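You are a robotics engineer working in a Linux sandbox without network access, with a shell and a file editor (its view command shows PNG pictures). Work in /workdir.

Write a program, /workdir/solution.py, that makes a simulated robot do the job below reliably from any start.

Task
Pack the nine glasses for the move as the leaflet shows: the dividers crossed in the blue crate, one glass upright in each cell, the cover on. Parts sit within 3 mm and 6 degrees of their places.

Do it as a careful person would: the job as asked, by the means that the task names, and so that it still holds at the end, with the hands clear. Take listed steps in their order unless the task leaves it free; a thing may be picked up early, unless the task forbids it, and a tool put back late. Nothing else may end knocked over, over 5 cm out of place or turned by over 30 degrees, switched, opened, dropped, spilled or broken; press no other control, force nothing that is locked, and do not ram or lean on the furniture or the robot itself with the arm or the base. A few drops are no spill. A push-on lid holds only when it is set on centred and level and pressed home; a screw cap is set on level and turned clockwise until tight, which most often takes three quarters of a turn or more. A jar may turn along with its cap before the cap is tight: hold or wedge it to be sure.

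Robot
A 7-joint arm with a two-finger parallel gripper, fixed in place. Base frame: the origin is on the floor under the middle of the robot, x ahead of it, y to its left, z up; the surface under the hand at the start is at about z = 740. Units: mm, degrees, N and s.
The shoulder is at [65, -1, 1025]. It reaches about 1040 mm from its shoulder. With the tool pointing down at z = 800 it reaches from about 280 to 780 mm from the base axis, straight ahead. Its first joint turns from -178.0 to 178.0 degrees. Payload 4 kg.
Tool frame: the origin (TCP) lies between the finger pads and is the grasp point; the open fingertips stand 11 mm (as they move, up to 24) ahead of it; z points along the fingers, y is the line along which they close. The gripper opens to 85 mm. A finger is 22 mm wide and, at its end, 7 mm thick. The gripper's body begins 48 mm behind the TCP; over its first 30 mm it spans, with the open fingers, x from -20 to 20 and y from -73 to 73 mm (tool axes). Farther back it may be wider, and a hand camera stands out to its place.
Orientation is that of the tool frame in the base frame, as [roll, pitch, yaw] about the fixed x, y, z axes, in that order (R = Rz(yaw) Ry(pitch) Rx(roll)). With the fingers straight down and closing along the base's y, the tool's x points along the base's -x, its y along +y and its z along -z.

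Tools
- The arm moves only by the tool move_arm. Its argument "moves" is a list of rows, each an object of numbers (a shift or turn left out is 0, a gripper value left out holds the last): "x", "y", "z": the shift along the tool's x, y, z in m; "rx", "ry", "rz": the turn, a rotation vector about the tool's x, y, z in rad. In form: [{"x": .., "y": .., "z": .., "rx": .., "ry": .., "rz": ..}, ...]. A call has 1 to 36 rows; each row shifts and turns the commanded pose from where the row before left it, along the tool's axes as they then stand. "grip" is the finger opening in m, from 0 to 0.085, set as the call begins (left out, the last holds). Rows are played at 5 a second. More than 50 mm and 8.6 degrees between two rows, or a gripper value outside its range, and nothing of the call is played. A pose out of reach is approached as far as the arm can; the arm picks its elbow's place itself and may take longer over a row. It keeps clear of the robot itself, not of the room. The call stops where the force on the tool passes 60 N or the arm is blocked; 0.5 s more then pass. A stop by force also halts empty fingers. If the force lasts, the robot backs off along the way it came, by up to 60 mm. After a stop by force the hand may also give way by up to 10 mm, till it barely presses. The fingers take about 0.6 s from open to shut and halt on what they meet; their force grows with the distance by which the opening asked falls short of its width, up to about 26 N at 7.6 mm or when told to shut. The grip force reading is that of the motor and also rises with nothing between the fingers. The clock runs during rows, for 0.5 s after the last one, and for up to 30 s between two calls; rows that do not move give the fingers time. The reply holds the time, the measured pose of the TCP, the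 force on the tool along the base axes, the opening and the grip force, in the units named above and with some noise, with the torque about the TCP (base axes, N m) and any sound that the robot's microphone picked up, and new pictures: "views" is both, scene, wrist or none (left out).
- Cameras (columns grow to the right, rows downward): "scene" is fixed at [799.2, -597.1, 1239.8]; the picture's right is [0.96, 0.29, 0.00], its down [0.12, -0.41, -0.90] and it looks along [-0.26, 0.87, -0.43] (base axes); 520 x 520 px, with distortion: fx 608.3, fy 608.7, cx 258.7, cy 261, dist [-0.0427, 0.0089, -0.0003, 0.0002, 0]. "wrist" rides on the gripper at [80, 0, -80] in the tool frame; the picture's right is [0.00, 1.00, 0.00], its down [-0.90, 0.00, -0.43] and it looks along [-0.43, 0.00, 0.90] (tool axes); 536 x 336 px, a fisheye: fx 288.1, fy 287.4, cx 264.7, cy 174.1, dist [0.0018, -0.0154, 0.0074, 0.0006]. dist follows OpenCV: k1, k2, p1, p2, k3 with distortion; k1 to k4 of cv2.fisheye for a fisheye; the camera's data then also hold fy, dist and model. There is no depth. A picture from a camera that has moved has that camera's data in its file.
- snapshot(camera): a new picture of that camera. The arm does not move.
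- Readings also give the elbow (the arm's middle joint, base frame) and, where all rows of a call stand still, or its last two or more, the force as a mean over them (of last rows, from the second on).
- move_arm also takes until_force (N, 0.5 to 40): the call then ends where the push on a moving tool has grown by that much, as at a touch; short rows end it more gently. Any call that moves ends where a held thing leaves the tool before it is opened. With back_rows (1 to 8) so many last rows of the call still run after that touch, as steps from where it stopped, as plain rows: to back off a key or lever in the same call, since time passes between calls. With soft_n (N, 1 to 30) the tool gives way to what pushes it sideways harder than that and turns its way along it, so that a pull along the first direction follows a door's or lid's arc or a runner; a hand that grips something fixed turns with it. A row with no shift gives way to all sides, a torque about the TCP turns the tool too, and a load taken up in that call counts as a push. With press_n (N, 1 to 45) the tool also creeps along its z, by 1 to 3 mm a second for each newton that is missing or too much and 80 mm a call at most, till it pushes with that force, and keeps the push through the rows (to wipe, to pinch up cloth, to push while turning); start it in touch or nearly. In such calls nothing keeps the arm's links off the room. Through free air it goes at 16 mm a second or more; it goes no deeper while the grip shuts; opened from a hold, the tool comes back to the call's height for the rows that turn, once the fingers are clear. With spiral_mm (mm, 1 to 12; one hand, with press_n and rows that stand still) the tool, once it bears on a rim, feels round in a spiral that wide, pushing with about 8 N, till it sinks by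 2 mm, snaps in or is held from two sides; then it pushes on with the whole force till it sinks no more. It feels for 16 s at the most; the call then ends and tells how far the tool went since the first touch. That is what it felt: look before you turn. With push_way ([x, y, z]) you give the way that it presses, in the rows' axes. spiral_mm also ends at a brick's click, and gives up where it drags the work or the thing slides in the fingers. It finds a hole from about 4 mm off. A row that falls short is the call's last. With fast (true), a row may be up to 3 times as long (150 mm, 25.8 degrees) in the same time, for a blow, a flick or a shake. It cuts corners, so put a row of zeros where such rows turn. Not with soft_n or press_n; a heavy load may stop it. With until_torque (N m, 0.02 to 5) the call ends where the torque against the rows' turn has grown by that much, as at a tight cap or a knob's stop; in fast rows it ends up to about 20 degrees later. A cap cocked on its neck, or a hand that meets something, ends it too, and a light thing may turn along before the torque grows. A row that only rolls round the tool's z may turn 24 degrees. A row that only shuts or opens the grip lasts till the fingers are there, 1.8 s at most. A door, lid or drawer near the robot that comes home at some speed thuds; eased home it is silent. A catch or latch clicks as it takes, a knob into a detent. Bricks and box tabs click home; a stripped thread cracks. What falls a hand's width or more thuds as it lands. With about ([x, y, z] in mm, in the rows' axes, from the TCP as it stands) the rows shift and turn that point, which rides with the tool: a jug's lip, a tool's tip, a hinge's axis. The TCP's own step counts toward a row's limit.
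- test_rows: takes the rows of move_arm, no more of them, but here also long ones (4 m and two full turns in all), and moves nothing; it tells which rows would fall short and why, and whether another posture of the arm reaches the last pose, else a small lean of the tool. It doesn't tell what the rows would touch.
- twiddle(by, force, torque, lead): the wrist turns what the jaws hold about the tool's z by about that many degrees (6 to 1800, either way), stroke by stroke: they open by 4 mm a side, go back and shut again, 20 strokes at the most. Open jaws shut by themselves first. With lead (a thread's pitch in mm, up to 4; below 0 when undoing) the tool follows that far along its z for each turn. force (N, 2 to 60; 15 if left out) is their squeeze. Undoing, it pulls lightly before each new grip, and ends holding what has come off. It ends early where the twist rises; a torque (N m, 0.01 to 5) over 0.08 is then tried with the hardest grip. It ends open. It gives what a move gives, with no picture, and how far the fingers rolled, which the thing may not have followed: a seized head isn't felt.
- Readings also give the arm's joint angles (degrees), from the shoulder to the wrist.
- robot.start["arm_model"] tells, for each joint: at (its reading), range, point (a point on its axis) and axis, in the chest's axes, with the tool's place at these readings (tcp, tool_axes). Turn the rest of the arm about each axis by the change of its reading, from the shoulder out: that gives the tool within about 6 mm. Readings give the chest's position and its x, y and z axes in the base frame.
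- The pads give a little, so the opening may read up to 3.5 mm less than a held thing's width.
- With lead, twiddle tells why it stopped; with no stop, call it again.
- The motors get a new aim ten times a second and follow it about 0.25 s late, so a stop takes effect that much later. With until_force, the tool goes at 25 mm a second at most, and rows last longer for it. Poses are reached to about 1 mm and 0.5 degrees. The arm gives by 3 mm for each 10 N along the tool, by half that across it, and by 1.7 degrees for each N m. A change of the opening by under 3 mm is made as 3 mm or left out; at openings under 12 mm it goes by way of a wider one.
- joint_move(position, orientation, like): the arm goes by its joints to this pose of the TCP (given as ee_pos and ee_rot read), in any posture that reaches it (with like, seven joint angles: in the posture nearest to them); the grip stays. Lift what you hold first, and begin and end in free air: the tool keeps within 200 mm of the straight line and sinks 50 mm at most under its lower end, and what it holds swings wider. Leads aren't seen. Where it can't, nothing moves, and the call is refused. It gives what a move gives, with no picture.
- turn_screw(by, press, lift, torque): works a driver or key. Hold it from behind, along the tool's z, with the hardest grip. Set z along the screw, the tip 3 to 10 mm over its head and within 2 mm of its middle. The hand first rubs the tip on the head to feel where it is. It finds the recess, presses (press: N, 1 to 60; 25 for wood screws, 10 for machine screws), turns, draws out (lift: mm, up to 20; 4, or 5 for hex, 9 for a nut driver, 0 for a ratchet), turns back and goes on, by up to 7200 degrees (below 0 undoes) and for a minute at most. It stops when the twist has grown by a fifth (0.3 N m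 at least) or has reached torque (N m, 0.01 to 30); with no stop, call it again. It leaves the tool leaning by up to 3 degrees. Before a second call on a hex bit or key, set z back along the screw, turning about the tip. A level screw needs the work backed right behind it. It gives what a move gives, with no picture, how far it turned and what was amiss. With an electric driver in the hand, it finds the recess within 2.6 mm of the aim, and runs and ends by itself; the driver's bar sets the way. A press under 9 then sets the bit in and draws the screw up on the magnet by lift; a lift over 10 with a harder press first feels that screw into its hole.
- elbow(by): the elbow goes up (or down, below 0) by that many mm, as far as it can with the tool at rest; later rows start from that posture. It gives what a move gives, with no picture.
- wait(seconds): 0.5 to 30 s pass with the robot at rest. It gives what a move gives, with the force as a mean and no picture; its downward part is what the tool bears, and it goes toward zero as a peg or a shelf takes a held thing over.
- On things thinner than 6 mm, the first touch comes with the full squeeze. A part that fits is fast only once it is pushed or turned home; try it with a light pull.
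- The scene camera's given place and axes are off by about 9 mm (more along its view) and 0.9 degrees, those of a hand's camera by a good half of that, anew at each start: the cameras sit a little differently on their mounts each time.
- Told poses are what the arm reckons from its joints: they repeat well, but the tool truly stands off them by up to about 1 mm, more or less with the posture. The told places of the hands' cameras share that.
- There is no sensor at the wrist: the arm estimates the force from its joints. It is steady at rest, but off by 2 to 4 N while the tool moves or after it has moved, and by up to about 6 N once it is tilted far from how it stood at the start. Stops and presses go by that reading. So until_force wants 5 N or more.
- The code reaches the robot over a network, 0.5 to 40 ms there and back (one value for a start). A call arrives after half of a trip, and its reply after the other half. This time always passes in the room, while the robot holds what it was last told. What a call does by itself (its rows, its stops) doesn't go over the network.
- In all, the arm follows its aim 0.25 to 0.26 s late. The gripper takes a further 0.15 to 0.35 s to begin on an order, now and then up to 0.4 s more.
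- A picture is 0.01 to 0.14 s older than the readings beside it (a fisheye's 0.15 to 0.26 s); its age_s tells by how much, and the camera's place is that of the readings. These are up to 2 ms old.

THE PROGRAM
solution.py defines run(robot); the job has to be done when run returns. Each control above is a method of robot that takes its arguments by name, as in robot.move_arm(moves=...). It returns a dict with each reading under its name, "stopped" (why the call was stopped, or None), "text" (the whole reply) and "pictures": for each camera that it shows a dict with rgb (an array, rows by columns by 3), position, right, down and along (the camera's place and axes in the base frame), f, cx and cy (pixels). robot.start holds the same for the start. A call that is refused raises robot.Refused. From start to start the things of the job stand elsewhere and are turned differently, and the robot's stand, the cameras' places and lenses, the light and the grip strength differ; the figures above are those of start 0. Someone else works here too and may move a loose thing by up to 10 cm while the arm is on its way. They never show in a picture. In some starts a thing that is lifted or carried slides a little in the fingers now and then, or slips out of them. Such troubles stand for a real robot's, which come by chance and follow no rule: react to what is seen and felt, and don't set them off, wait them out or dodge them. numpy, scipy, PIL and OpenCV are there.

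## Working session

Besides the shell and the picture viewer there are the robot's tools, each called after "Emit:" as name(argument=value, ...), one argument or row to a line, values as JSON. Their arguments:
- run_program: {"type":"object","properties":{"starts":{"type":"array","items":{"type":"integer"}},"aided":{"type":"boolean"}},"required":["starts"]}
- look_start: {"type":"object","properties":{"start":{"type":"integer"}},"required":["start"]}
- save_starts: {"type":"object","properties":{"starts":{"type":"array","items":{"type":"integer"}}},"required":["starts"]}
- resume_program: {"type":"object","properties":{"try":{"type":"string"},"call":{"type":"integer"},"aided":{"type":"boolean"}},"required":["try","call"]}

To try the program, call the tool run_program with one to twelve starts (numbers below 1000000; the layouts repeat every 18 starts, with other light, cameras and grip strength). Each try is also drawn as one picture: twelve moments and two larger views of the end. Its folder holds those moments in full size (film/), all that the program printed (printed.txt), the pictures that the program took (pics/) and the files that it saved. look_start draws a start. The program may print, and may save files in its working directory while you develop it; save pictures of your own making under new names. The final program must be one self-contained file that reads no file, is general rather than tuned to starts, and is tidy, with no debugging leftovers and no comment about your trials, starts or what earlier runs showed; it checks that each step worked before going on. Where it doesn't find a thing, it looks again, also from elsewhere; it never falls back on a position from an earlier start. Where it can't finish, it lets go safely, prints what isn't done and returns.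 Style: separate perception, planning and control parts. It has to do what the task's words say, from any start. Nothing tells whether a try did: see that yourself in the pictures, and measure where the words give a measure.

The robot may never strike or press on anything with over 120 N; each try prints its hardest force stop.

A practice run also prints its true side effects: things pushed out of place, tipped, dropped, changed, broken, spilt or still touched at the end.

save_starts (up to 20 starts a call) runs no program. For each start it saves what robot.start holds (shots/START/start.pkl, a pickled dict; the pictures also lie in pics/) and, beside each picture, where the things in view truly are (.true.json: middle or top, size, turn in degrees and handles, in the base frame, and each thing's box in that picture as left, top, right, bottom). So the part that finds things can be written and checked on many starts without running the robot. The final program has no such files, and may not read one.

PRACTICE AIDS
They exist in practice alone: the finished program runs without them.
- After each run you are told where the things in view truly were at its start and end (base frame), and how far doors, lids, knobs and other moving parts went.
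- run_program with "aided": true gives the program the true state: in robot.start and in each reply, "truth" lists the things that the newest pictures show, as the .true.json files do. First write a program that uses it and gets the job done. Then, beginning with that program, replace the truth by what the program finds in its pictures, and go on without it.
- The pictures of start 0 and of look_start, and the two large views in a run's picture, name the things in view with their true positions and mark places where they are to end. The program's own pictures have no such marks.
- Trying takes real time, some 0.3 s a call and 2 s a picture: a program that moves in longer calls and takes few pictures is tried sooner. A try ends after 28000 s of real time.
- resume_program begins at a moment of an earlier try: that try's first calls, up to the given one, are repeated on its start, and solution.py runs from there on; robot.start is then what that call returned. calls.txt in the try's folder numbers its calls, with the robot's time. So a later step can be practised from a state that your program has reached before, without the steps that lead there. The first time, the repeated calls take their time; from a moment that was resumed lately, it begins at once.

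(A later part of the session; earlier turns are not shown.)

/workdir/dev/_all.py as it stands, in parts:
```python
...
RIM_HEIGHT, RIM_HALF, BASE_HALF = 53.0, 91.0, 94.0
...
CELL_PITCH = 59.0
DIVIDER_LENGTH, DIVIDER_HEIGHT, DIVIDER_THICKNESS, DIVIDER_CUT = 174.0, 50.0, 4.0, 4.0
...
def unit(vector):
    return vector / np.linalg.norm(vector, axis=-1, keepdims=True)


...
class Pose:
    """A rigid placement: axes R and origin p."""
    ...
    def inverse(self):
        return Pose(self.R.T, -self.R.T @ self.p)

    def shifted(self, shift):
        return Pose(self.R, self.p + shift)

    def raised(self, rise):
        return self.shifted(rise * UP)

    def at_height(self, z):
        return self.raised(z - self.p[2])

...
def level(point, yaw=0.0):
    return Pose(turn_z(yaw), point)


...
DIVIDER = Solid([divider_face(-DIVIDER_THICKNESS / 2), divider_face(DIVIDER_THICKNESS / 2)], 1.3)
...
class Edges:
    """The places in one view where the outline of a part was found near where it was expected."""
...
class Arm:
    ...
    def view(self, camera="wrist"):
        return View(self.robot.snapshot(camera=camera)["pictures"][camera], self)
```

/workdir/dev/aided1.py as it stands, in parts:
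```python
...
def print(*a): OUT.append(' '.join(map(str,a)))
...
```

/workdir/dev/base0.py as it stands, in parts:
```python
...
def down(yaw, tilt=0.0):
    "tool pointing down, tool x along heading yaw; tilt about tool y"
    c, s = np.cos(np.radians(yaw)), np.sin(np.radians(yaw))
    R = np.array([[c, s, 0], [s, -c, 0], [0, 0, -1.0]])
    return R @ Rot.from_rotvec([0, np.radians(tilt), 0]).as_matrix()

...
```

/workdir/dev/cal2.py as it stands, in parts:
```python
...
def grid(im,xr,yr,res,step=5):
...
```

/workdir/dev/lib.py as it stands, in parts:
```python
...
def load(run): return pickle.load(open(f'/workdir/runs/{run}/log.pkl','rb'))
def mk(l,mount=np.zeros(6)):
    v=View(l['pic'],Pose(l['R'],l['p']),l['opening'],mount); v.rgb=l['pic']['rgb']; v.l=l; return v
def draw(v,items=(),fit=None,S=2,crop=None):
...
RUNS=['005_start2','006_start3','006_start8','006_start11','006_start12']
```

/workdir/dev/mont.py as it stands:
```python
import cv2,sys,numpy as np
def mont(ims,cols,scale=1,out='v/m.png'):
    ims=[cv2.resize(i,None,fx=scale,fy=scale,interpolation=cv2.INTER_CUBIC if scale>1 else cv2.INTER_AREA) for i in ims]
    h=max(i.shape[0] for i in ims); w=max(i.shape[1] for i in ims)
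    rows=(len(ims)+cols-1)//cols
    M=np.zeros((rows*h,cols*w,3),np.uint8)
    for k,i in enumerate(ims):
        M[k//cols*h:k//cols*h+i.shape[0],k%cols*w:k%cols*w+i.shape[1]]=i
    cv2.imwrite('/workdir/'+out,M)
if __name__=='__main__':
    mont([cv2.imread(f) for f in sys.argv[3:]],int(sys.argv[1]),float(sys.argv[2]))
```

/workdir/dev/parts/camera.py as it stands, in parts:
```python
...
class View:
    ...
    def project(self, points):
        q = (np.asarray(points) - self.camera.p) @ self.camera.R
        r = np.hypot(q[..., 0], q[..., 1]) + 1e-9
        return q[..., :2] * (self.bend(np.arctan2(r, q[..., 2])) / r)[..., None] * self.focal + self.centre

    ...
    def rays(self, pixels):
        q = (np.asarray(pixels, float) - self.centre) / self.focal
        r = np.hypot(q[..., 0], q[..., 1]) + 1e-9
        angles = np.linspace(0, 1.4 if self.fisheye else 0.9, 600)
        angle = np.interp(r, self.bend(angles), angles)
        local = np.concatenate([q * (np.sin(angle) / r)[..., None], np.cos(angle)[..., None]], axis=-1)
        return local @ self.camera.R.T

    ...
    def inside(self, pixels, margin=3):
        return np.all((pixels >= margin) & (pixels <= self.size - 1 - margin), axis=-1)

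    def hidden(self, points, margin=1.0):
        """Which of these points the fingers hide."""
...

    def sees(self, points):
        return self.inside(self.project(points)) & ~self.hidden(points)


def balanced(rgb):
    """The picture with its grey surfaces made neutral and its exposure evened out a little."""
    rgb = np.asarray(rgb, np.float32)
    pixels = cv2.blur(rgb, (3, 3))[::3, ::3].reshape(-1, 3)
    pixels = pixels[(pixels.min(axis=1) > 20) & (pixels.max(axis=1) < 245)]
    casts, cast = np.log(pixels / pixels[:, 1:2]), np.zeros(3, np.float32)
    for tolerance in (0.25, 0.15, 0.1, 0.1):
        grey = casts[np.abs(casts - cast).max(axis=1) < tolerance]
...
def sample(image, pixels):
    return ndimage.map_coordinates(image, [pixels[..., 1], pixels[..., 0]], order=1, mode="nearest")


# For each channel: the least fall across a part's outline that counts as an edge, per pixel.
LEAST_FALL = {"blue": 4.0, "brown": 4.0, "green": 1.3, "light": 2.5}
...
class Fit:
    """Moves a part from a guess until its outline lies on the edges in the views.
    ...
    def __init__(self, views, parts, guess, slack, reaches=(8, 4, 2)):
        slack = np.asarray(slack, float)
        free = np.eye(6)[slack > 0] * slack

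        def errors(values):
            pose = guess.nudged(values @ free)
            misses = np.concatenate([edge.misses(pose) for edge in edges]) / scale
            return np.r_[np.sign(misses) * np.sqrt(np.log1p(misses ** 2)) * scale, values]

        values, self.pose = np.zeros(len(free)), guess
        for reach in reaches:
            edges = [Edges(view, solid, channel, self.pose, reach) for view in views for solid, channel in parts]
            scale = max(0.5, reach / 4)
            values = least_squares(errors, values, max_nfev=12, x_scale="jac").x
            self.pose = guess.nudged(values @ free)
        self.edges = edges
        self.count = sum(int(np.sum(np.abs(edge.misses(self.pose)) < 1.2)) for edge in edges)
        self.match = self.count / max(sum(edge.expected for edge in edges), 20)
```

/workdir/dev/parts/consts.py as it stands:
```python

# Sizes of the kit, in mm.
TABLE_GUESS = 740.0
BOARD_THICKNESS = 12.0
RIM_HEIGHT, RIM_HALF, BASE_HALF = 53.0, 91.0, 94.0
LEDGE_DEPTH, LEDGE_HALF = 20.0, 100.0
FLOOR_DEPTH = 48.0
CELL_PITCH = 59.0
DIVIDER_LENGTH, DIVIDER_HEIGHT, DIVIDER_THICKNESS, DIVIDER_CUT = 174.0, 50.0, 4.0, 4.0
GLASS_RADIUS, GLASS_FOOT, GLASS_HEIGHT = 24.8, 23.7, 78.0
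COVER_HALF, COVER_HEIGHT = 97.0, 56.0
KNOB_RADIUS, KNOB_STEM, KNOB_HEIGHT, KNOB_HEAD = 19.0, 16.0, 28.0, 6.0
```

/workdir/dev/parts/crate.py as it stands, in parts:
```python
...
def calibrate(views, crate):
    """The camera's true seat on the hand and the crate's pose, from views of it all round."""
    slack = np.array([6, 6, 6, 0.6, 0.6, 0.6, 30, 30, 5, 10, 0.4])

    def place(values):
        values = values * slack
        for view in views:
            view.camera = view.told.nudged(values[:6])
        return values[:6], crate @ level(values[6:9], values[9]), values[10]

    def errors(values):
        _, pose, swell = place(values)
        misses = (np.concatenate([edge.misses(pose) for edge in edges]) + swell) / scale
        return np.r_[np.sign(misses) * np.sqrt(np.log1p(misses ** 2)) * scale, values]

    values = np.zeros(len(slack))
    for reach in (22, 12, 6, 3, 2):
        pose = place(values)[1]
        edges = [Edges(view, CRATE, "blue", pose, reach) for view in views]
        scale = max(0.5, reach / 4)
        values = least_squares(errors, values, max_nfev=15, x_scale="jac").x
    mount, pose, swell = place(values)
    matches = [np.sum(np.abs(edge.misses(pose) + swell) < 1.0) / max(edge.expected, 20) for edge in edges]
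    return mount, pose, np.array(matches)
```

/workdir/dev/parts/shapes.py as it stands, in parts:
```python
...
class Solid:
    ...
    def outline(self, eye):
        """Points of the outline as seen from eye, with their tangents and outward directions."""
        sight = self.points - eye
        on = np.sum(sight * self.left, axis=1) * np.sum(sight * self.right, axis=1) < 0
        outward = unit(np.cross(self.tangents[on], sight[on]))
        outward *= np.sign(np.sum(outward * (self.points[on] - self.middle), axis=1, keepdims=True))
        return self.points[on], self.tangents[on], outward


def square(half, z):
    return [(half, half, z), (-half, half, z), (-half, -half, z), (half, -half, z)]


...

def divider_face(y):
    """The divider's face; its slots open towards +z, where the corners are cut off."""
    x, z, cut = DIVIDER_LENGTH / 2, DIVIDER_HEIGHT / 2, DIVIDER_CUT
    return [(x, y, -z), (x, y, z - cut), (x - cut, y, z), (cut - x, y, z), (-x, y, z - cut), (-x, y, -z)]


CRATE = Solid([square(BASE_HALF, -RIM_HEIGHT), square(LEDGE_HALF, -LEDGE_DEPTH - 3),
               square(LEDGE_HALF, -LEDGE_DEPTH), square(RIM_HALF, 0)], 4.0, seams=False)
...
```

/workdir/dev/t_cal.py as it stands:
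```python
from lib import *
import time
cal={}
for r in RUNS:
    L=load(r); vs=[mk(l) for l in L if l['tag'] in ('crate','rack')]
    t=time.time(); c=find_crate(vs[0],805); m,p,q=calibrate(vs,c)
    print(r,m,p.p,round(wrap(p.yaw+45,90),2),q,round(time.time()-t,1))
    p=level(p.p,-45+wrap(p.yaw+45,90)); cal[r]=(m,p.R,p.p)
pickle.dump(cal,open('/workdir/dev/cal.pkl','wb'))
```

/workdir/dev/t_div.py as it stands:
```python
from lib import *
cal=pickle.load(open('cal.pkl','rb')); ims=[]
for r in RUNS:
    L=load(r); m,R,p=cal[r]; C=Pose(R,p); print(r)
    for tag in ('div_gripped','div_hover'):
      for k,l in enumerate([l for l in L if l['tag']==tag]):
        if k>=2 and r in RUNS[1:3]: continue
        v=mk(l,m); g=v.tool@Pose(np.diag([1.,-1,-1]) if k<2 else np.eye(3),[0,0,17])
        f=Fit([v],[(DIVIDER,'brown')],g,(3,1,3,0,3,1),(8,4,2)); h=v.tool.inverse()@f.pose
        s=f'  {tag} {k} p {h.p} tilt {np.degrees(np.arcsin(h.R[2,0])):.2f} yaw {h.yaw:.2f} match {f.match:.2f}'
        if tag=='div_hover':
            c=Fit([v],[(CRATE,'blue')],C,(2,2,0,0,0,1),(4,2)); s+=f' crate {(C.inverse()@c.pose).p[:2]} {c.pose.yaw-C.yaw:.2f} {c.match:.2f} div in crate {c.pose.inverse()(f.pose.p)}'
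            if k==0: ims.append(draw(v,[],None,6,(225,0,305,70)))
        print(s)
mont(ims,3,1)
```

```bash
cd /workdir/dev; sed -i 's/RIM_HEIGHT, RIM_HALF, BASE_HALF = 53.0, 91.0, 94.0/RIM_HEIGHT, RIM_HALF, BASE_HALF = 53.0, 90.85, 93.0/; s/LEDGE_DEPTH, LEDGE_HALF = 20.0, 100.0/LEDGE_DEPTH, LEDGE_HALF = 20.7, 99.75/' parts/consts.py
python - <<'E'
import re
s=open('parts/crate.py').read()
s=s.replace("slack = np.array([6, 6, 6, 0.6, 0.6, 0.6, 30, 30, 5, 10, 0.4])","slack = np.array([6, 6, 6, 0.6, 0.6, 0.6, 30, 30, 5, 10])")
s=s.replace("return values[:6], crate @ level(values[6:9], values[9]), values[10]","return values[:6], crate @ level(values[6:9], values[9])")
s=s.replace("""        _, pose, swell = place(values)
        misses = (np.concatenate([edge.misses(pose) for edge in edges]) + swell) / scale""","""        pose = place(values)[1]
        misses = np.concatenate([edge.misses(pose) for edge in edges]) / scale""")
s=s.replace("mount, pose, swell = place(values)","mount, pose = place(values)").replace("edge.misses(pose) + swell","edge.misses(pose)")
open('parts/crate.py','w').write(s)
s=open('parts/shapes.py').read()
s=s.replace("square(LEDGE_HALF, -LEDGE_DEPTH - 3)","square(LEDGE_HALF, -LEDGE_DEPTH - 6)")
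open('parts/shapes.py','w').write(s)
E
python t_cal.py; python t_div.py
python - <<'E'
from lib import *
L=load('005_start2')
print([(i,l['tag']) for i,l in enumerate(L)][:40])
print(L[0]['truth'][:3])
ims=[l['pic']['rgb'][...,::-1] for l in L if l['tag'] in('survey','rack')]+[l['pic']['rgb'][...,::-1] for l in L if l['tag'] in('div_over',)][:2]
mont(ims,3,1)
E
```

```text
005_start2 [ 0.2   0.64  3.38 -0.17  0.08 -0.06] [510.14 205.68 804.61] 0.14 [1.   1.   1.   0.98 0.99 1.   1.   0.97 0.99] 0.6
006_start3 [ -3.82  -2.89 -11.26  -0.77   0.29   0.85] [544.8  168.12 804.18] -0.02 [0.73 1.   1.   0.93 0.97 1.   1.   0.86 0.89] 0.6
006_start8 [ 4.02 -1.58 -8.49 -0.78 -0.3  -0.16] [508.71 204.33 803.44] 0.15 [0.79 1.   1.   1.   1.   0.99 1.   0.87 0.99] 0.8
006_start11 [-0.17 -2.83  0.25  0.15 -0.09  0.3 ] [580.31 275.29 804.1 ] 0.02 [0.86 1.   1.   0.98 1.   1.   1.   1.   0.82] 0.7
006_start12 [ 0.19  2.52  2.97 -0.14 -0.09  0.71] [544.64 170.27 804.53] 0.05 [1.   1.   1.   1.   0.99 0.99 1.   0.99 0.99] 0.6
005_start2
  div_gripped 0 p [-0.74  0.31 16.41] tilt -0.21 yaw -0.11 match 0.86
  div_gripped 1 p [-0.5   0.21 16.93] tilt -1.16 yaw -0.16 match 0.86
  div_gripped 2 p [ 0.    0.27 15.38] tilt -0.12 yaw -0.04 match 0.85
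  div_gripped 3 p [ 0.01  0.35 15.25] tilt 0.15 yaw -0.04 match 0.88
  div_hover 0 p [-0.24 -0.61 17.  ] tilt 0.50 yaw -0.13 match 0.97 crate [-0.15 -0.21] -0.05 1.00 div in crate [-0.09 30.54 35.28]
  div_hover 1 p [ 0.15 -0.4  17.09] tilt 0.44 yaw -0.12 match 0.96 crate [-0.34 -0.12] -0.01 1.00 div in crate [  0.75 -29.2   34.9 ]
  div_hover 2 p [ 0.04  0.2  15.5 ] tilt 1.13 yaw -0.12 match 0.96 crate [-0.03  0.17] 0.03 1.00 div in crate [30.35 -0.19 36.58]
  div_hover 3 p [ 0.04  0.47 15.03] tilt 1.06 yaw -0.08 match 0.96 crate [0.15 0.2 ] 0.02 1.00 div in crate [-29.4    0.64  36.96]
006_start3
  div_gripped 0 p [ 0.59  2.26 26.4 ] tilt 0.78 yaw -0.21 match 0.70
  div_gripped 1 p [ 0.81  1.55 24.19] tilt -0.50 yaw -0.04 match 0.61
  div_hover 0 p [ 0.84  0.86 15.99] tilt 1.07 yaw 0.33 match 0.98 crate [-0.66 -0.2 ] -0.04 0.99 div in crate [ 2.16 28.82 36.73]
  div_hover 1 p [ 1.39  1.06 17.39] tilt 0.82 yaw 0.31 match 0.97 crate [ 0.01 -0.21] -0.04 1.00 div in crate [  1.6  -30.29  35.23]
006_start8
  div_gripped 0 p [ 0.65  0.15 25.61] tilt 0.52 yaw 0.27 match 0.95
  div_gripped 1 p [ 0.71  0.02 23.71] tilt 1.90 yaw 0.11 match 0.88
  div_hover 0 p [ 0.77  1.11 21.11] tilt 0.95 yaw -0.19 match 0.97 crate [-0.26 -0.45] -0.03 0.99 div in crate [ 1.84 29.01 33.05]
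  div_hover 1 p [ 1.49  1.17 20.65] tilt 1.78 yaw -0.18 match 0.98 crate [-0.46 -0.09] -0.07 1.00 div in crate [  3.23 -30.24  33.03]
006_start11
  div_gripped 0 p [ 0.33  0.86 16.5 ] tilt -0.39 yaw 0.15 match 0.96
  div_gripped 1 p [-0.49  0.85 17.16] tilt -0.39 yaw 0.13 match 0.97
  div_gripped 2 p [-0.54  0.72 16.11] tilt 0.14 yaw -0.01 match 0.99
  div_gripped 3 p [-1.37  0.74 16.87] tilt -0.21 yaw 0.13 match 0.92
  div_hover 0 p [ 0.04 -0.29 17.05] tilt -0.52 yaw 0.10 match 0.98 crate [-0.64  0.05] -0.04 1.00 div in crate [ 1.52 29.37 36.05]
  div_hover 1 p [-0.74 -0.12 17.73] tilt -0.49 yaw 0.03 match 0.99 crate [-0.07 -0.3 ] -0.10 1.00 div in crate [ -0.39 -29.39  34.87]
  div_hover 2 p [-0.82  0.53 16.41] tilt 0.18 yaw 0.07 match 0.96 crate [ 0.47 -0.36] -0.12 1.00 div in crate [30.41 -1.   35.9 ]
  div_hover 3 p [-1.86  0.63 16.61] tilt 0.53 yaw 0.05 match 0.96 crate [ 0.37 -0.29] -0.04 1.00 div in crate [-28.36  -1.51  35.49]
006_start12
  div_gripped 0 p [-0.05 -0.48 17.81] tilt -0.06 yaw 0.01 match 0.88
  div_gripped 1 p [-0.28 -0.32 18.39] tilt 0.24 yaw -0.03 match 0.88
  div_gripped 2 p [-0.   -0.37 17.21] tilt 0.21 yaw 0.02 match 0.90
  div_gripped 3 p [-0.   -0.23 16.8 ] tilt 0.12 yaw -0.03 match 0.89
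  div_hover 0 p [-0.16 -0.09 17.88] tilt 0.35 yaw -0.02 match 0.97 crate [ 0.46 -0.65] 0.02 1.00 div in crate [-0.3  29.1  34.59]
  div_hover 1 p [-0.19 -0.38 19.62] tilt 1.62 yaw 0.00 match 0.99 crate [ 0.02 -0.2 ] 0.09 0.99 div in crate [  0.2  -29.27  33.05]
  div_hover 2 p [-0.   -0.49 16.94] tilt 0.94 yaw -0.05 match 0.98 crate [0.2  0.24] 0.07 1.00 div in crate [29.24 -1.16 34.83]
  div_hover 3 p [ 0.   -0.42 16.96] tilt 0.82 yaw 0.02 match 0.97 crate [0.16 0.4 ] 0.02 1.00 div in crate [-29.75  -0.49  35.01]
[(0, 'crate'), (1, 'crate'), (2, 'crate'), (3, 'crate'), (4, 'crate'), (5, 'crate'), (6, 'crate'), (7, 'rack'), (8, 'rack'), (9, 'survey'), (10, 'survey'), (11, 'survey'), (12, 'survey'), (13, 'survey'), (14, 'div_over'), (15, 'div_near'), (16, 'div_gripped'), (17, 'div_lifted'), (18, 'div_hover'), (19, 'div_hover_scene'), (20, 'div_done'), (21, 'div_over'), (22, 'div_near'), (23, 'div_gripped'), (24, 'div_lifted'), (25, 'div_hover'), (26, 'div_hover_scene'), (27, 'div_done'), (28, 'div_over'), (29, 'div_near'), (30, 'div_gripped'), (31, 'div_lifted'), (32, 'div_hover'), (33, 'div_hover_scene'), (34, 'div_done'), (35, 'div_over'), (36, 'div_near'), (37, 'div_gripped'), (38, 'div_lifted'), (39, 'div_hover')]
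[{'name': 'card divider', 'centre': [610.0, 104.0, 777.0], 'size': [174.0, 4.0, 50.0], 'yaw': 45.0, 'tilt': 0, 'foot_top_z': [752.0, 802.0]}, {'name': 'card divider', 'centre': [632.0, 82.0, 777.0], 'size': [174.0, 4.0, 50.0], 'yaw': 45.0, 'tilt': 0, 'foot_top_z': [752.0, 802.0]}, {'name': 'card divider', 'centre': [654.0, 60.0, 777.0], 'size': [174.0, 4.0, 50.0], 'yaw': 45.0, 'tilt': 180, 'foot_top_z': [752.0, 802.0]}]
```

View /workdir/v/m.png

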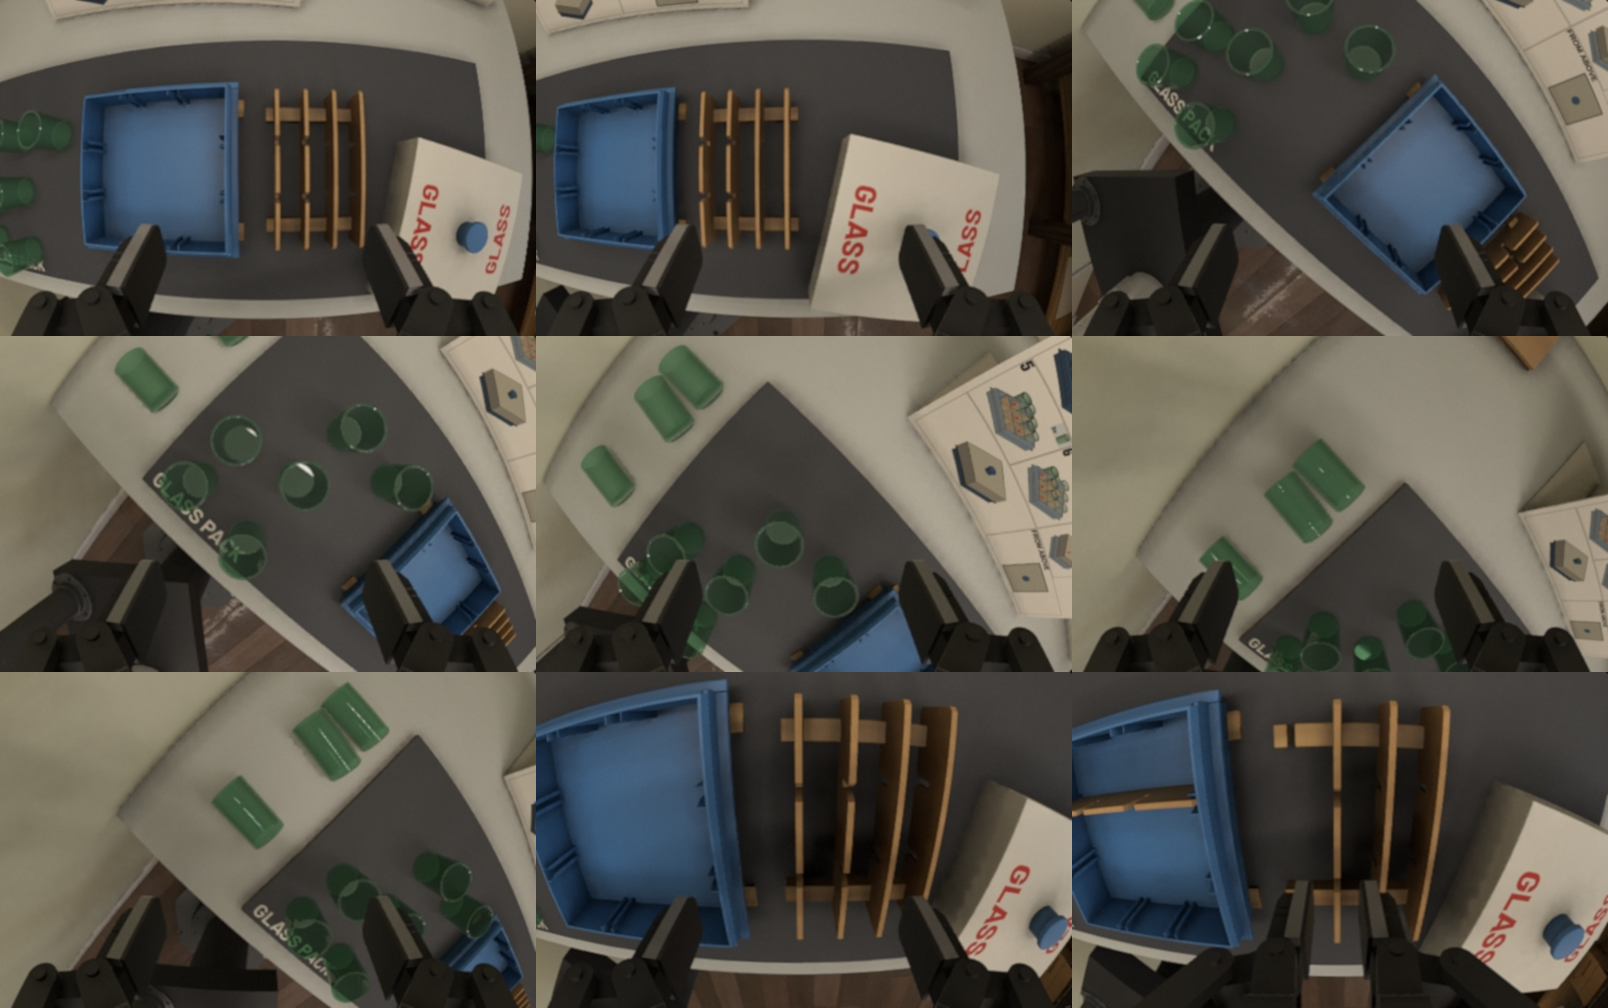

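```bash
cd /workdir/dev; python - <<'E'
s=open('parts/camera.py').read()
s=s.replace('''    def sees(self, points):
        return self.inside(self.project(points)) & ~self.hidden(points)
''','''    def sees(self, points):
        return self.inside(self.project(points)) & ~self.hidden(points)

    def read(self, image, points):
        """An image's values at points that lie beyond the hand; not a number where they are out of sight."""
        coarse = np.mgrid[2:self.size[0]:4, 2:self.size[1]:4].T
        blocked = self.hidden(self.camera.p + 400 * self.rays(coarse), 2.0)
        pixels = self.project(points)
        seen = self.inside(pixels) & (sample(blocked.astype(np.float32), (pixels - 2) / 4) == 0)
        return np.where(seen, sample(image, pixels), np.nan)
''')
s=s.replace('''# For each channel: the least''','''def grid(frame, half_x, half_y, step):
    """Points on the frame's plane, in rows along its x axis."""
    x, y = np.meshgrid(np.arange(-half_x, half_x + 0.1, step), np.arange(-half_y, half_y + 0.1, step))
    return frame(np.stack([x, y, 0 * x], axis=-1))


def agreed(layers, least=2):
    """The lowest value that the views give for each point, or zero if too few of them see it."""
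    layers = np.array(layers)
    seen = np.isfinite(layers)
    return np.where(seen.sum(axis=0) >= least, np.where(seen, layers, np.inf).min(axis=0), 0).astype(np.float32)


# For each channel: the least''')
open('parts/camera.py','w').write(s)
E
cat > parts/dividers.py <<'E'
# --------------------------------------------------------------------------------------
# Perception: the dividers
# --------------------------------------------------------------------------------------

FLIP = Pose(np.diag([1.0, -1.0, -1.0]), np.zeros(3))


def find_dividers(views, crate):
    """The dividers that stand on edge beside the crate, square to it, each with its slots up or down."""
    top = crate.p[2] - RIM_HEIGHT + DIVIDER_HEIGHT
    found = []
    for yaw in (crate.yaw, crate.yaw + 90):
        points = grid(level(crate.p, yaw).at_height(top), 400, 400, 1.0)
        brown = agreed([view.read(view.brown, points) for view in views])
        strip, end = cv2.blur(brown, (int(DIVIDER_LENGTH), 3)), cv2.blur(brown, (20, 3))
        beside = np.maximum(np.roll(strip, 6, axis=0), np.roll(strip, -6, axis=0))
        beyond = np.maximum(np.roll(end, 100, axis=1), np.roll(end, -100, axis=1))
        score = strip - np.maximum(beside, beyond)
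        while score.max() > 12:
            row, column = np.unravel_index(score.argmax(), score.shape)
            found.append((score.max(), level(points[row, column], yaw).raised(-DIVIDER_HEIGHT / 2)))
            score[max(row - 12, 0):row + 13, max(column - 150, 0):column + 151] = 0
    return [pose for _, pose in sorted(found, key=lambda item: -item[0])]


def notch_depth(views, divider):
    """How much darker the top edge of a divider is at the places of its slots: 0 to 1."""
    along = np.arange(-75.0, 75.1, 0.5)
    points = divider.raised(DIVIDER_HEIGHT / 2)(np.outer(along, [1, 0, 0]))
    edge = agreed([view.read(view.brown, points) for view in views], least=1)
    dips = [edge[np.abs(along - slot) < 6].min() for slot in (-CELL_PITCH / 2, CELL_PITCH / 2)]
    return 1 - np.mean(dips) / max(np.median(edge), 1)
E
cat > t_dfind.py <<'E'
from lib import *
import time
cal=pickle.load(open('cal.pkl','rb')); ims=[]
for r in RUNS:
    L=load(r); m,R,p=cal[r]; C=Pose(R,p); print(r)
    vs=[mk(l,m) for l in L if l['tag'] in('rack',)]+[mk(L[0],m)]
    t=time.time(); ds=find_dividers(vs,C); print(time.time()-t)
    for d in ds: print('  ',C.inverse()(d.p),round(d.yaw,1),round(notch_depth(vs,d),2))
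    pts=grid(C.at_height(802).shifted(190*C.R[:,0]),120,120,1)
    ims.append(cv2.cvtColor(np.clip(agreed([v.read(v.brown,pts) for v in vs])*2,0,255).astype(np.uint8),cv2.COLOR_GRAY2BGR))
    for k,l in enumerate([l for l in L if l['tag']=='div_over']):
        v=mk(l,m); d=min(ds,key=lambda d:np.linalg.norm((d.p-v.tool.p)[:2]))
        g=d@FLIP if k>=2 else d
        f=Fit([v],[(DIVIDER,'brown')],g,(4,3,0,0,0,2),(6,3,2))
        print('     over',k,C.inverse()(f.pose.p),round(f.pose.yaw,2),round(f.match,2),round(notch_depth([v],d),2))
mont(ims,5,1.3)
E
python t_dfind.py
```

```text
005_start2
1.445882797241211
   [235.  -0. -28.] 45.1 0.0
   [205.  -0. -28.] 45.1 0.06
   [174.   1. -28.] 45.1 0.97
   [143.  -0. -28.] 45.1 0.99
     over 0 [143.02   0.41 -28.  ] 45.12 0.86 0.57
     over 1 [173.82   1.33 -28.  ] 45.11 0.84 0.55
     over 2 [205.09  -1.02 -28.  ] 45.07 0.86 0.13
     over 3 [236.12  -1.33 -28.  ] 45.11 0.85 0.09
006_start3
1.3781838417053223
   [204.   1. -28.] 45.0 0.06
   [234.  -0. -28.] 45.0 -0.01
   [173.   1. -28.] 45.0 0.91
   [143.  -0. -28.] 45.0 0.93
   [ 242. -175.  -28.] -45.0 0.09
     over 0 [142.9   -0.03 -28.  ] 44.86 0.97 0.57
     over 1 [173.73   0.25 -28.  ] 44.86 0.93 0.57
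     over 2 [204.75  -0.   -28.  ] 44.87 0.92 0.05
     over 3 [235.77  -0.04 -28.  ] 44.83 0.89 0.04
006_start8
1.0854580402374268
   [204.  -0. -28.] 45.1 0.13
   [173.   1. -28.] 45.1 0.94
   [235.  -0. -28.] 45.1 -0.03
   [143.   0. -28.] 45.1 0.98
   [ 268. -176.  -28.] -44.9 0.19
     over 0 [142.78  -0.65 -28.  ] 45.19 0.9 0.59
     over 1 [173.75  -1.44 -28.  ] 45.16 0.88 0.64
     over 2 [204.56  -0.87 -28.  ] 45.09 0.93 0.06
     over 3 [235.67  -1.03 -28.  ] 45.09 0.86 0.11
006_start11
1.1177191734313965
   [204.   1. -28.] 45.0 0.05
   [235.   1. -28.] 45.0 0.03
   [174.   1. -28.] 45.0 0.95
   [143.   1. -28.] 45.0 0.99
     over 0 [143.03  -0.11 -28.  ] 44.95 0.92 0.59
     over 1 [173.67  -0.14 -28.  ] 44.97 0.93 0.52
     over 2 [204.91  -0.54 -28.  ] 44.96 0.88 0.03
     over 3 [235.71  -0.36 -28.  ] 44.96 0.86 0.04
006_start12
1.1639800071716309
   [205.   0. -28.] 45.0 0.05
   [235.  -0. -28.] 45.0 0.02
   [174.   1. -28.] 45.0 0.99
   [143.   1. -28.] 45.0 1.05
     over 0 [143.11   0.42 -28.  ] 45.02 0.87 0.52
     over 1 [174.07   2.01 -28.  ] 45.02 0.83 0.51
     over 2 [205.12  -0.85 -28.  ] 45.01 0.89 0.06
     over 3 [236.05  -0.86 -28.  ] 45.02 0.84 0.11
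```

View /workdir/v/m.png

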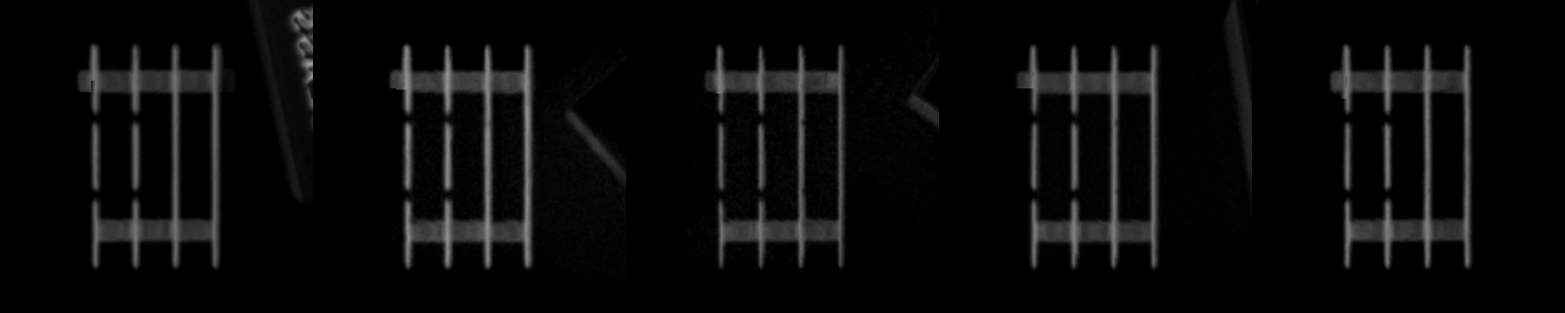

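```bash
cd /workdir/dev; cat > t_dend.py <<'E'
from lib import *
cal=pickle.load(open('cal.pkl','rb')); ims=[]
for r in RUNS:
    L=load(r); m,R,p=cal[r]; C=Pose(R,p)
    for k,l in enumerate([l for l in L if l['tag']=='div_over']):
        if k not in(1,3): continue
        v=mk(l,m); d=level(C([143+31*k,0,-27.3]),C.yaw+90)
        g=d@FLIP if k>=2 else d
        f=Fit([v],[(DIVIDER,'brown')],g,(4,3,0,0,0,2),(6,3,2))
        for x in (87,-87):
            q=v.project(d([x,0,25])).round().astype(int)
            q=np.clip(q,12,[520,322])
            ims.append(draw(v,[(DIVIDER,g)],f.edges,7,(q[0]-10,q[1]-12,q[0]+10,q[1]+12)))
mont(ims,10,1)
E
python t_dend.py
```

```text
(no output)
```

View /workdir/v/m.png

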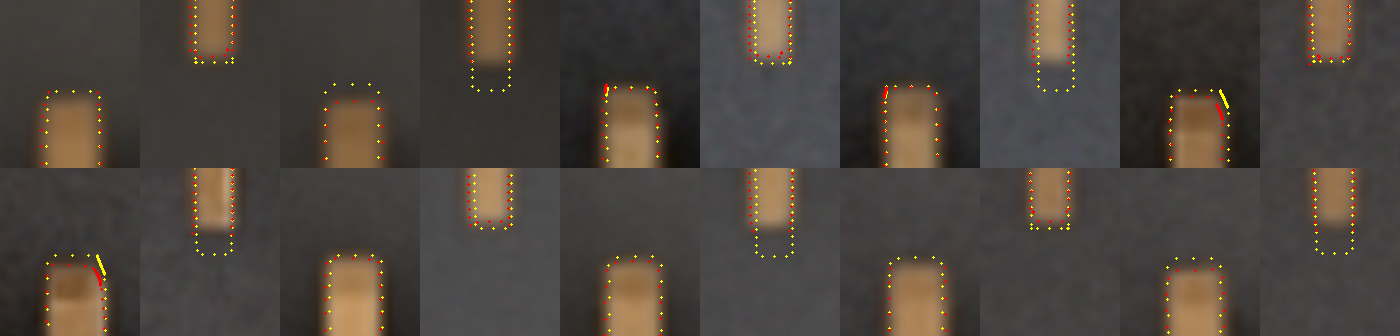

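```bash
cd /workdir/dev; python - <<'E'
s=open('parts/shapes.py').read()
a=s.index('def divider_face'); b=s.index('CRATE = Solid')
s=s[:a]+'''def divider_face(y):
    x, z, cut = DIVIDER_LENGTH / 2, DIVIDER_HEIGHT / 2, DIVIDER_CUT
    half = [(x - cut, -z), (x, cut - z), (x, z - cut), (x - cut, z)]
    return [(side * a, y, side * b) for side in (1, -1) for a, b in half]


'''+s[b:]
open('parts/shapes.py','w').write(s)
s=open('parts/dividers.py').read()
s=s.replace('''FLIP = Pose(np.diag([1.0, -1.0, -1.0]), np.zeros(3))


''','')
open('parts/dividers.py','w').write(s)
E
cat > t_dend.py <<'E'
from lib import *
cal=pickle.load(open('cal.pkl','rb')); ims=[]
for r in RUNS:
    L=load(r); m,R,p=cal[r]; C=Pose(R,p); print(r)
    for k,l in enumerate([l for l in L if l['tag']=='div_over']):
        v=mk(l,m); d=level(C([143+31*k,0,-27.3]),C.yaw+90)
        f=Fit([v],[(DIVIDER,'brown')],d,(4,3,0,0,0,2),(6,3,2))
        e=Edges(v,DIVIDER,'brown',d,4); ms=e.misses(d); end=np.abs(e.across[:,1])>.8
        print('  ',k,C.inverse()(f.pose.p),'near',ms[end&(e.points[:,0]>0)],'far',ms[end&(e.points[:,0]<0)],'side',np.median(ms[~end]).round(2), v.tool.inverse()(v.camera.p))
E
python t_dend.py
```

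```text
005_start2
   0 [143.03   1.46 -27.3 ] near [1.14 1.15 1.15] far [1.02 0.97 0.93] side -0.39 [ 75.61   0.5  -77.12]
   1 [173.82   1.89 -27.3 ] near [1.19 1.13 1.25] far [1.31 1.31 1.31 1.3  0.77 0.77 0.77 0.77 1.03 0.92 0.78] side -0.25 [ 75.54   0.14 -77.02]
   2 [205.09  -0.76 -27.3 ] near [1.47 1.38 1.49] far [0.67 0.7  0.8 ] side -0.29 [ 75.48   0.74 -76.79]
   3 [236.12   1.47 -27.3 ] near [1.92 1.87 2.  ] far [1.07 1.07 1.07 1.06 0.42 0.39 0.42] side -0.44 [ 75.19   0.49 -76.98]
006_start3
   0 [142.91   0.64 -27.3 ] near [0.4  0.18 0.48] far [0.58 0.59 0.67] side -0.35 [ 83.69  -3.39 -88.35]
   1 [173.73   0.02 -27.3 ] near [0.34 0.26 0.25] far [1.93 1.91 1.9  1.89 0.87 0.91 1.06] side -0.19 [ 83.48  -3.62 -88.04]
   2 [204.73   0.19 -27.3 ] near [-0.12 -0.12 -0.07] far [2.23 2.23 2.23 2.23 1.32 1.09 0.92] side -0.31 [ 83.7   -3.36 -88.11]
   3 [235.81   0.9  -27.3 ] near [0.1  0.05 0.08] far [2.   1.99 1.98 1.97 1.06 0.86 0.91] side -0.31 [ 83.84  -3.54 -88.14]
006_start8
   0 [142.81  -0.69 -27.3 ] near [0.46 0.42 0.51] far [1.23 1.22 1.22 1.22 0.8  0.6  0.51] side 0.21 [ 81.38   4.2  -86.62]
   1 [173.78  -1.37 -27.3 ] near [1.04 0.9  0.71] far [1.01 1.01 1.01 1.   0.58 0.5  0.36] side 0.26 [ 81.52   4.23 -86.33]
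   2 [204.58  -0.84 -27.3 ] near [0.9  0.55 0.66] far [1.27 1.27 1.27 1.27 0.81 0.65 0.51] side 0.51 [ 81.25   4.22 -86.33]
   3 [235.69  -0.94 -27.3 ] near [1.43 1.17 0.97] far [0.64 0.5  0.42] side 0.23 [ 81.23   3.95 -86.27]
006_start11
   0 [143.03  -0.15 -27.3 ] near [0.39 0.36 0.39] far [0.93 0.9  1.  ] side -0.27 [ 80.15   0.32 -77.75]
   1 [173.67  -0.2  -27.3 ] near [0.58 0.46 0.37] far [1.   0.94 0.89] side 0.01 [ 80.23   0.12 -77.89]
   2 [204.91  -0.36 -27.3 ] near [0.8  0.7  0.75] far [0.78 0.74 0.82] side -0.32 [ 79.87   0.33 -77.75]
   3 [235.71  -0.16 -27.3 ] near [0.35 0.37 0.43] far [0.93 0.92 0.97] side -0.32 [ 80.08   0.11 -77.65]
006_start12
   0 [143.11   1.42 -27.3 ] near [1.06 1.02 0.8 ] far [0.91 0.96 1.09] side -0.16 [ 73.6   -0.58 -77.97]
   1 [174.07   2.73 -27.3 ] near [1.22 1.08 1.1 ] far [1.85 1.85 1.85 1.85 1.72 1.72 1.72 1.72 1.01 1.   1.04] side -0.17 [ 73.6   -0.46 -77.97]
   2 [205.12   1.48 -27.3 ] near [1.07 0.95 1.04] far [1.05 0.87 0.95] side -0.15 [ 73.74  -0.29 -78.07]
   3 [236.05   2.23 -27.3 ] near [1.01 1.11 1.09] far [0.88 0.91 0.96] side -0.24 [ 73.67  -0.36 -78.23]
```

```bash
cd /workdir/dev; python - <<'E'
s=open('parts/shapes.py').read()
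s=s.replace('''        sight = self.points - eye
        on = np.sum(sight * self.left, axis=1) * np.sum(sight * self.right, axis=1) < 0
''','''        sight = unit(self.points - eye)
        on = np.sum(sight * self.left, axis=1) * np.sum(sight * self.right, axis=1) < 0
        on &= np.abs(np.sum(sight * self.tangents, axis=1)) < 0.95
''')
open('parts/shapes.py','w').write(s)
s=open('parts/camera.py').read()
s=s.replace("scale = max(0.5, reach / 4)","scale = max(1.0, reach / 4)")
open('parts/camera.py','w').write(s)
s=open('parts/consts.py').read()
s=s.replace("174.0, 50.0, 4.0, 4.0","173.0, 50.0, 4.0, 4.0")
open('parts/consts.py','w').write(s)
E
python t_dend.py
cat > t_div.py <<'E'
from lib import *
cal=pickle.load(open('cal.pkl','rb')); ims=[]
for r in RUNS:
    L=load(r); m,R,p=cal[r]; C=Pose(R,p); print(r)
    ov=[l for l in L if l['tag']=='div_over']; gr=[l for l in L if l['tag']=='div_gripped']; ho=[l for l in L if l['tag']=='div_hover']
    for k in range(4):
        if k>=2 and r in RUNS[1:3]: continue
        v=mk(ov[k],m); d=level(C([143+31*k,0,-27.3]),C.yaw+90)
        d=Fit([v],[(DIVIDER,'brown')],d,(4,3,0,0,0,2),(6,3,2)).pose
        v=mk(gr[k],m); h0=v.tool.inverse()@d
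        f=Fit([v],[(DIVIDER,'brown')],d,(3,1,0,0,0,1),(6,3,2)); h1=v.tool.inverse()@f.pose
        v=mk(ho[k],m); f=Fit([v],[(DIVIDER,'brown')],v.tool@h1,(3,1,0,0,0,1),(6,3,2)); h2=v.tool.inverse()@f.pose
        c=Fit([v],[(CRATE,'blue')],C,(2,2,0,0,0,1),(4,2))
        print(f'  {k} expected {h0.p} gripped {h1.p} hover {h2.p} {f.match:.2f} crate {(C.inverse()@c.pose).p[:2]} in crate {c.pose.inverse()(f.pose.p)}')
E
python t_div.py
```

```text
005_start2
   0 [143.01  -0.03 -27.3 ] near [0.28 0.28 0.29] far [0.56 0.52 0.48] side -0.4 [ 75.61   0.5  -77.12]
   1 [173.81  -0.06 -27.3 ] near [0.32 0.26 0.37] far [0.59 0.47 0.33] side -0.24 [ 75.54   0.14 -77.02]
   2 [205.12  -0.2  -27.3 ] near [0.59 0.51 0.62] far [0.23 0.25 0.35] side -0.28 [ 75.48   0.74 -76.79]
   3 [236.13  -0.49 -27.3 ] near [1.04 0.99 1.12] far [-0.03 -0.06 -0.03] side -0.45 [ 75.19   0.49 -76.98]
006_start3
   0 [142.95   0.27 -27.3 ] near [-0.42 -0.63 -0.34] far [0.15 0.16 0.24] side -0.39 [ 83.69  -3.39 -88.35]
   1 [173.73   0.39 -27.3 ] near [-0.49 -0.57 -0.56] far [0.45 0.49 0.63] side -0.33 [ 83.48  -3.62 -88.04]
   2 [204.72   0.6  -27.3 ] near [-0.95 -0.94 -0.89] far [0.89 0.66 0.49] side -0.28 [ 83.7   -3.36 -88.11]
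   3 [235.79   0.48 -27.3 ] near [-0.72 -0.77 -0.75] far [0.63 0.44 0.49] side -0.39 [ 83.84  -3.54 -88.14]
006_start8
   0 [142.82   0.19 -27.3 ] near [-0.36 -0.41 -0.31] far [0.37 0.17 0.08] side 0.09 [ 81.38   4.2  -86.62]
   1 [173.77  -0.04 -27.3 ] near [ 0.22  0.07 -0.1 ] far [ 0.15  0.07 -0.07] side 0.17 [ 81.52   4.23 -86.33]
   2 [204.57   0.09 -27.3 ] near [ 0.06 -0.3  -0.18] far [0.38 0.22 0.09] side 0.39 [ 81.25   4.22 -86.33]
   3 [235.69  -0.16 -27.3 ] near [0.61 0.35 0.15] far [ 0.2   0.07 -0.01] side 0.05 [ 81.23   3.95 -86.27]
006_start11
   0 [143.02   0.34 -27.3 ] near [-0.49 -0.52 -0.49] far [0.49 0.46 0.56] side -0.26 [ 80.15   0.32 -77.75]
   1 [173.67   0.3  -27.3 ] near [-0.3  -0.42 -0.5 ] far [0.57 0.5  0.45] side 0.01 [ 80.23   0.12 -77.89]
   2 [204.9    0.14 -27.3 ] near [-0.09 -0.18 -0.13] far [0.34 0.3  0.38] side -0.32 [ 79.87   0.33 -77.75]
   3 [235.72   0.34 -27.3 ] near [-0.52 -0.5  -0.45] far [0.49 0.48 0.53] side -0.29 [ 80.08   0.11 -77.65]
006_start12
   0 [143.11   0.07 -27.3 ] near [ 0.19  0.15 -0.06] far [0.46 0.51 0.64] side -0.18 [ 73.6   -0.58 -77.97]
   1 [174.06  -0.01 -27.3 ] near [0.35 0.2  0.23] far [0.56 0.55 0.6 ] side -0.18 [ 73.6   -0.46 -77.97]
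   2 [205.12   0.03 -27.3 ] near [0.21 0.09 0.17] far [0.61 0.43 0.5 ] side -0.17 [ 73.74  -0.29 -78.07]
   3 [236.05   0.01 -27.3 ] near [0.14 0.24 0.22] far [0.44 0.46 0.52] side -0.25 [ 73.67  -0.36 -78.23]
005_start2
  0 expected [ 0.44  0.14 17.09] gripped [ 0.5   0.38 17.09] hover [ 0.14 -0.52 17.09] 0.97 crate [-0.16 -0.17] in crate [ 0.3  30.41 35.2 ]
  1 expected [ 1.17  0.05 16.48] gripped [ 0.7   0.21 16.48] hover [ 0.1  -0.39 16.49] 0.96 crate [-0.35 -0.13] in crate [  0.7  -29.19  35.5 ]
  2 expected [ 0.46  0.2  16.19] gripped [ 0.15  0.1  16.19] hover [-0.11  0.02 16.19] 0.97 crate [0.01 0.17] in crate [30.15 -0.32 35.9 ]
  3 expected [ 1.08  0.43 16.39] gripped [ 1.13  0.36 16.39] hover [ 0.77  0.47 16.39] 0.96 crate [0.14 0.2 ] in crate [-29.4    1.37  35.6 ]
006_start3
  0 expected [ 0.5   0.56 16.83] gripped [ 0.64  1.14 16.83] hover [ 1.77  0.97 16.83] 0.95 crate [-0.68 -0.21] in crate [ 3.12 28.73 35.9 ]
  1 expected [ 0.39  0.16 17.12] gripped [ 0.84  0.69 17.13] hover [ 2.1   1.08 17.13] 0.95 crate [-0.01 -0.21] in crate [  2.33 -30.31  35.49]
006_start8
  0 expected [ 0.54 -0.24 18.06] gripped [ 0.63  0.48 18.06] hover [ 1.3   1.27 18.06] 0.95 crate [-0.27 -0.45] in crate [ 2.38 28.84 36.1 ]
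  1 expected [ 1.11 -0.41 18.37] gripped [ 1.09  0.19 18.37] hover [ 2.16  1.32 18.36] 0.95 crate [-0.48 -0.08] in crate [  3.92 -30.39  35.32]
006_start11
  0 expected [ 1.42  0.36 16.79] gripped [ 0.87  0.99 16.79] hover [ 0.49 -0.15 16.8 ] 0.97 crate [-0.65  0.05] in crate [ 1.98 29.24 36.3 ]
  1 expected [ 0.12 -0.2  17.2 ] gripped [-0.04  0.93 17.2 ] hover [-0.36 -0.04 17.2 ] 0.98 crate [-0.08 -0.29] in crate [  0.   -29.47  35.4 ]
  2 expected [ 0.65  0.03 16.7 ] gripped [ 0.44  0.77 16.7 ] hover [ 0.14  0.59 16.7 ] 0.97 crate [ 0.47 -0.38] in crate [30.46 -0.03 35.6 ]
  3 expected [-0.24 -0.17 16.8 ] gripped [-0.75  0.83 16.79] hover [-0.99  0.73 16.79] 0.97 crate [ 0.38 -0.32] in crate [-28.27  -0.62  35.31]
006_start12
  0 expected [ 0.68 -0.05 17.27] gripped [ 0.32 -0.61 17.27] hover [-0.07 -0.22 17.27] 0.97 crate [ 0.45 -0.66] in crate [-0.2  29.23 35.2 ]
  1 expected [ 0.32  0.03 18.17] gripped [-0.02 -0.41 18.17] hover [-1.79 -0.47 18.17] 0.94 crate [-0.   -0.25] in crate [ -1.37 -29.13  34.5 ]
  2 expected [ 0.73 -0.24 16.77] gripped [ 0.62 -0.37 16.77] hover [-0.62 -0.5  16.77] 0.97 crate [0.22 0.23] in crate [29.22 -1.76 35.  ]
  3 expected [ 0.65  0.31 16.47] gripped [ 0.02 -0.19 16.47] hover [-1.27 -0.38 16.48] 0.97 crate [0.14 0.39] in crate [-29.71  -1.75  35.49]
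```

```bash
cd /workdir/dev; cat > t_dend2.py <<'E'
from lib import *
cal=pickle.load(open('cal.pkl','rb')); ims=[]
for r in ['006_start3','006_start8','006_start12','005_start2']:
    L=load(r); m,R,p=cal[r]; C=Pose(R,p); print(r)
    gr=[l for l in L if l['tag']=='div_gripped']; ho=[l for l in L if l['tag']=='div_hover']
    for k in (0,1):
        for l in (gr[k],ho[k]):
            v=mk(l,m); g=v.tool@Pose(np.diag([1.,-1,-1]),[0.5,0,17])
            q=v.project(g([87,0,21])).round().astype(int); print(q, [ (t['centre'],t['tilt']) for t in l['truth'] if 'div' in t['name'] and np.linalg.norm(t['centre']-g.p)<10], g.p)
            ims.append(draw(v,[(DIVIDER,g)],None,5,(q[0]-30,0,q[0]+30,60)))
mont(ims,4,1)
E
python t_dend2.py
```

```text
006_start3
[272  29] [([646.0, 68.0, 777.0], 0)] [645.64  67.59 776.7 ]
[272  33] [([567.0, 187.0, 840.0], 0)] [566.5  188.13 839.9 ]
[274  30] [([668.0, 47.0, 777.0], 0)] [667.84  45.7  777.  ]
[272  34] [([525.0, 146.0, 840.0], 0)] [524.47 146.82 839.8 ]
006_start8
[251  22] [([611.0, 104.0, 777.0], 0)] [610.23 103.53 777.2 ]
[249  24] [([531.0, 224.0, 841.0], 0)] [530.57 224.41 840.6 ]
[252  20] [([633.0, 82.0, 777.0], 0)] [631.73  81.02 777.5 ]
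[249  24] [([491.0, 181.0, 840.0], 0)] [489.38 182.44 840.1 ]
006_start12
[265  -7] [([645.0, 69.0, 777.0], 0)] [645.87  69.05 777.5 ]
[263 -10] [([565.0, 191.0, 840.0], 0)] [565.25 189.76 840.  ]
[264  -7] [([667.0, 47.0, 777.0], 0)] [667.92  47.43 778.4 ]
[264 -11] [([523.0, 150.0, 837.0], 0)] [524.22 148.48 840.2 ]
005_start2
[263  -2] [([611.0, 104.0, 777.0], 0)] [611.43 104.92 777.4 ]
[267  -3] [([531.0, 227.0, 840.0], 0)] [531.47 226.38 839.9 ]
[264  -2] [([632.0, 82.0, 777.0], 0)] [632.79  82.59 776.8 ]
[266  -3] [([489.0, 184.0, 840.0], 0)] [489.71 184.09 839.6 ]
```

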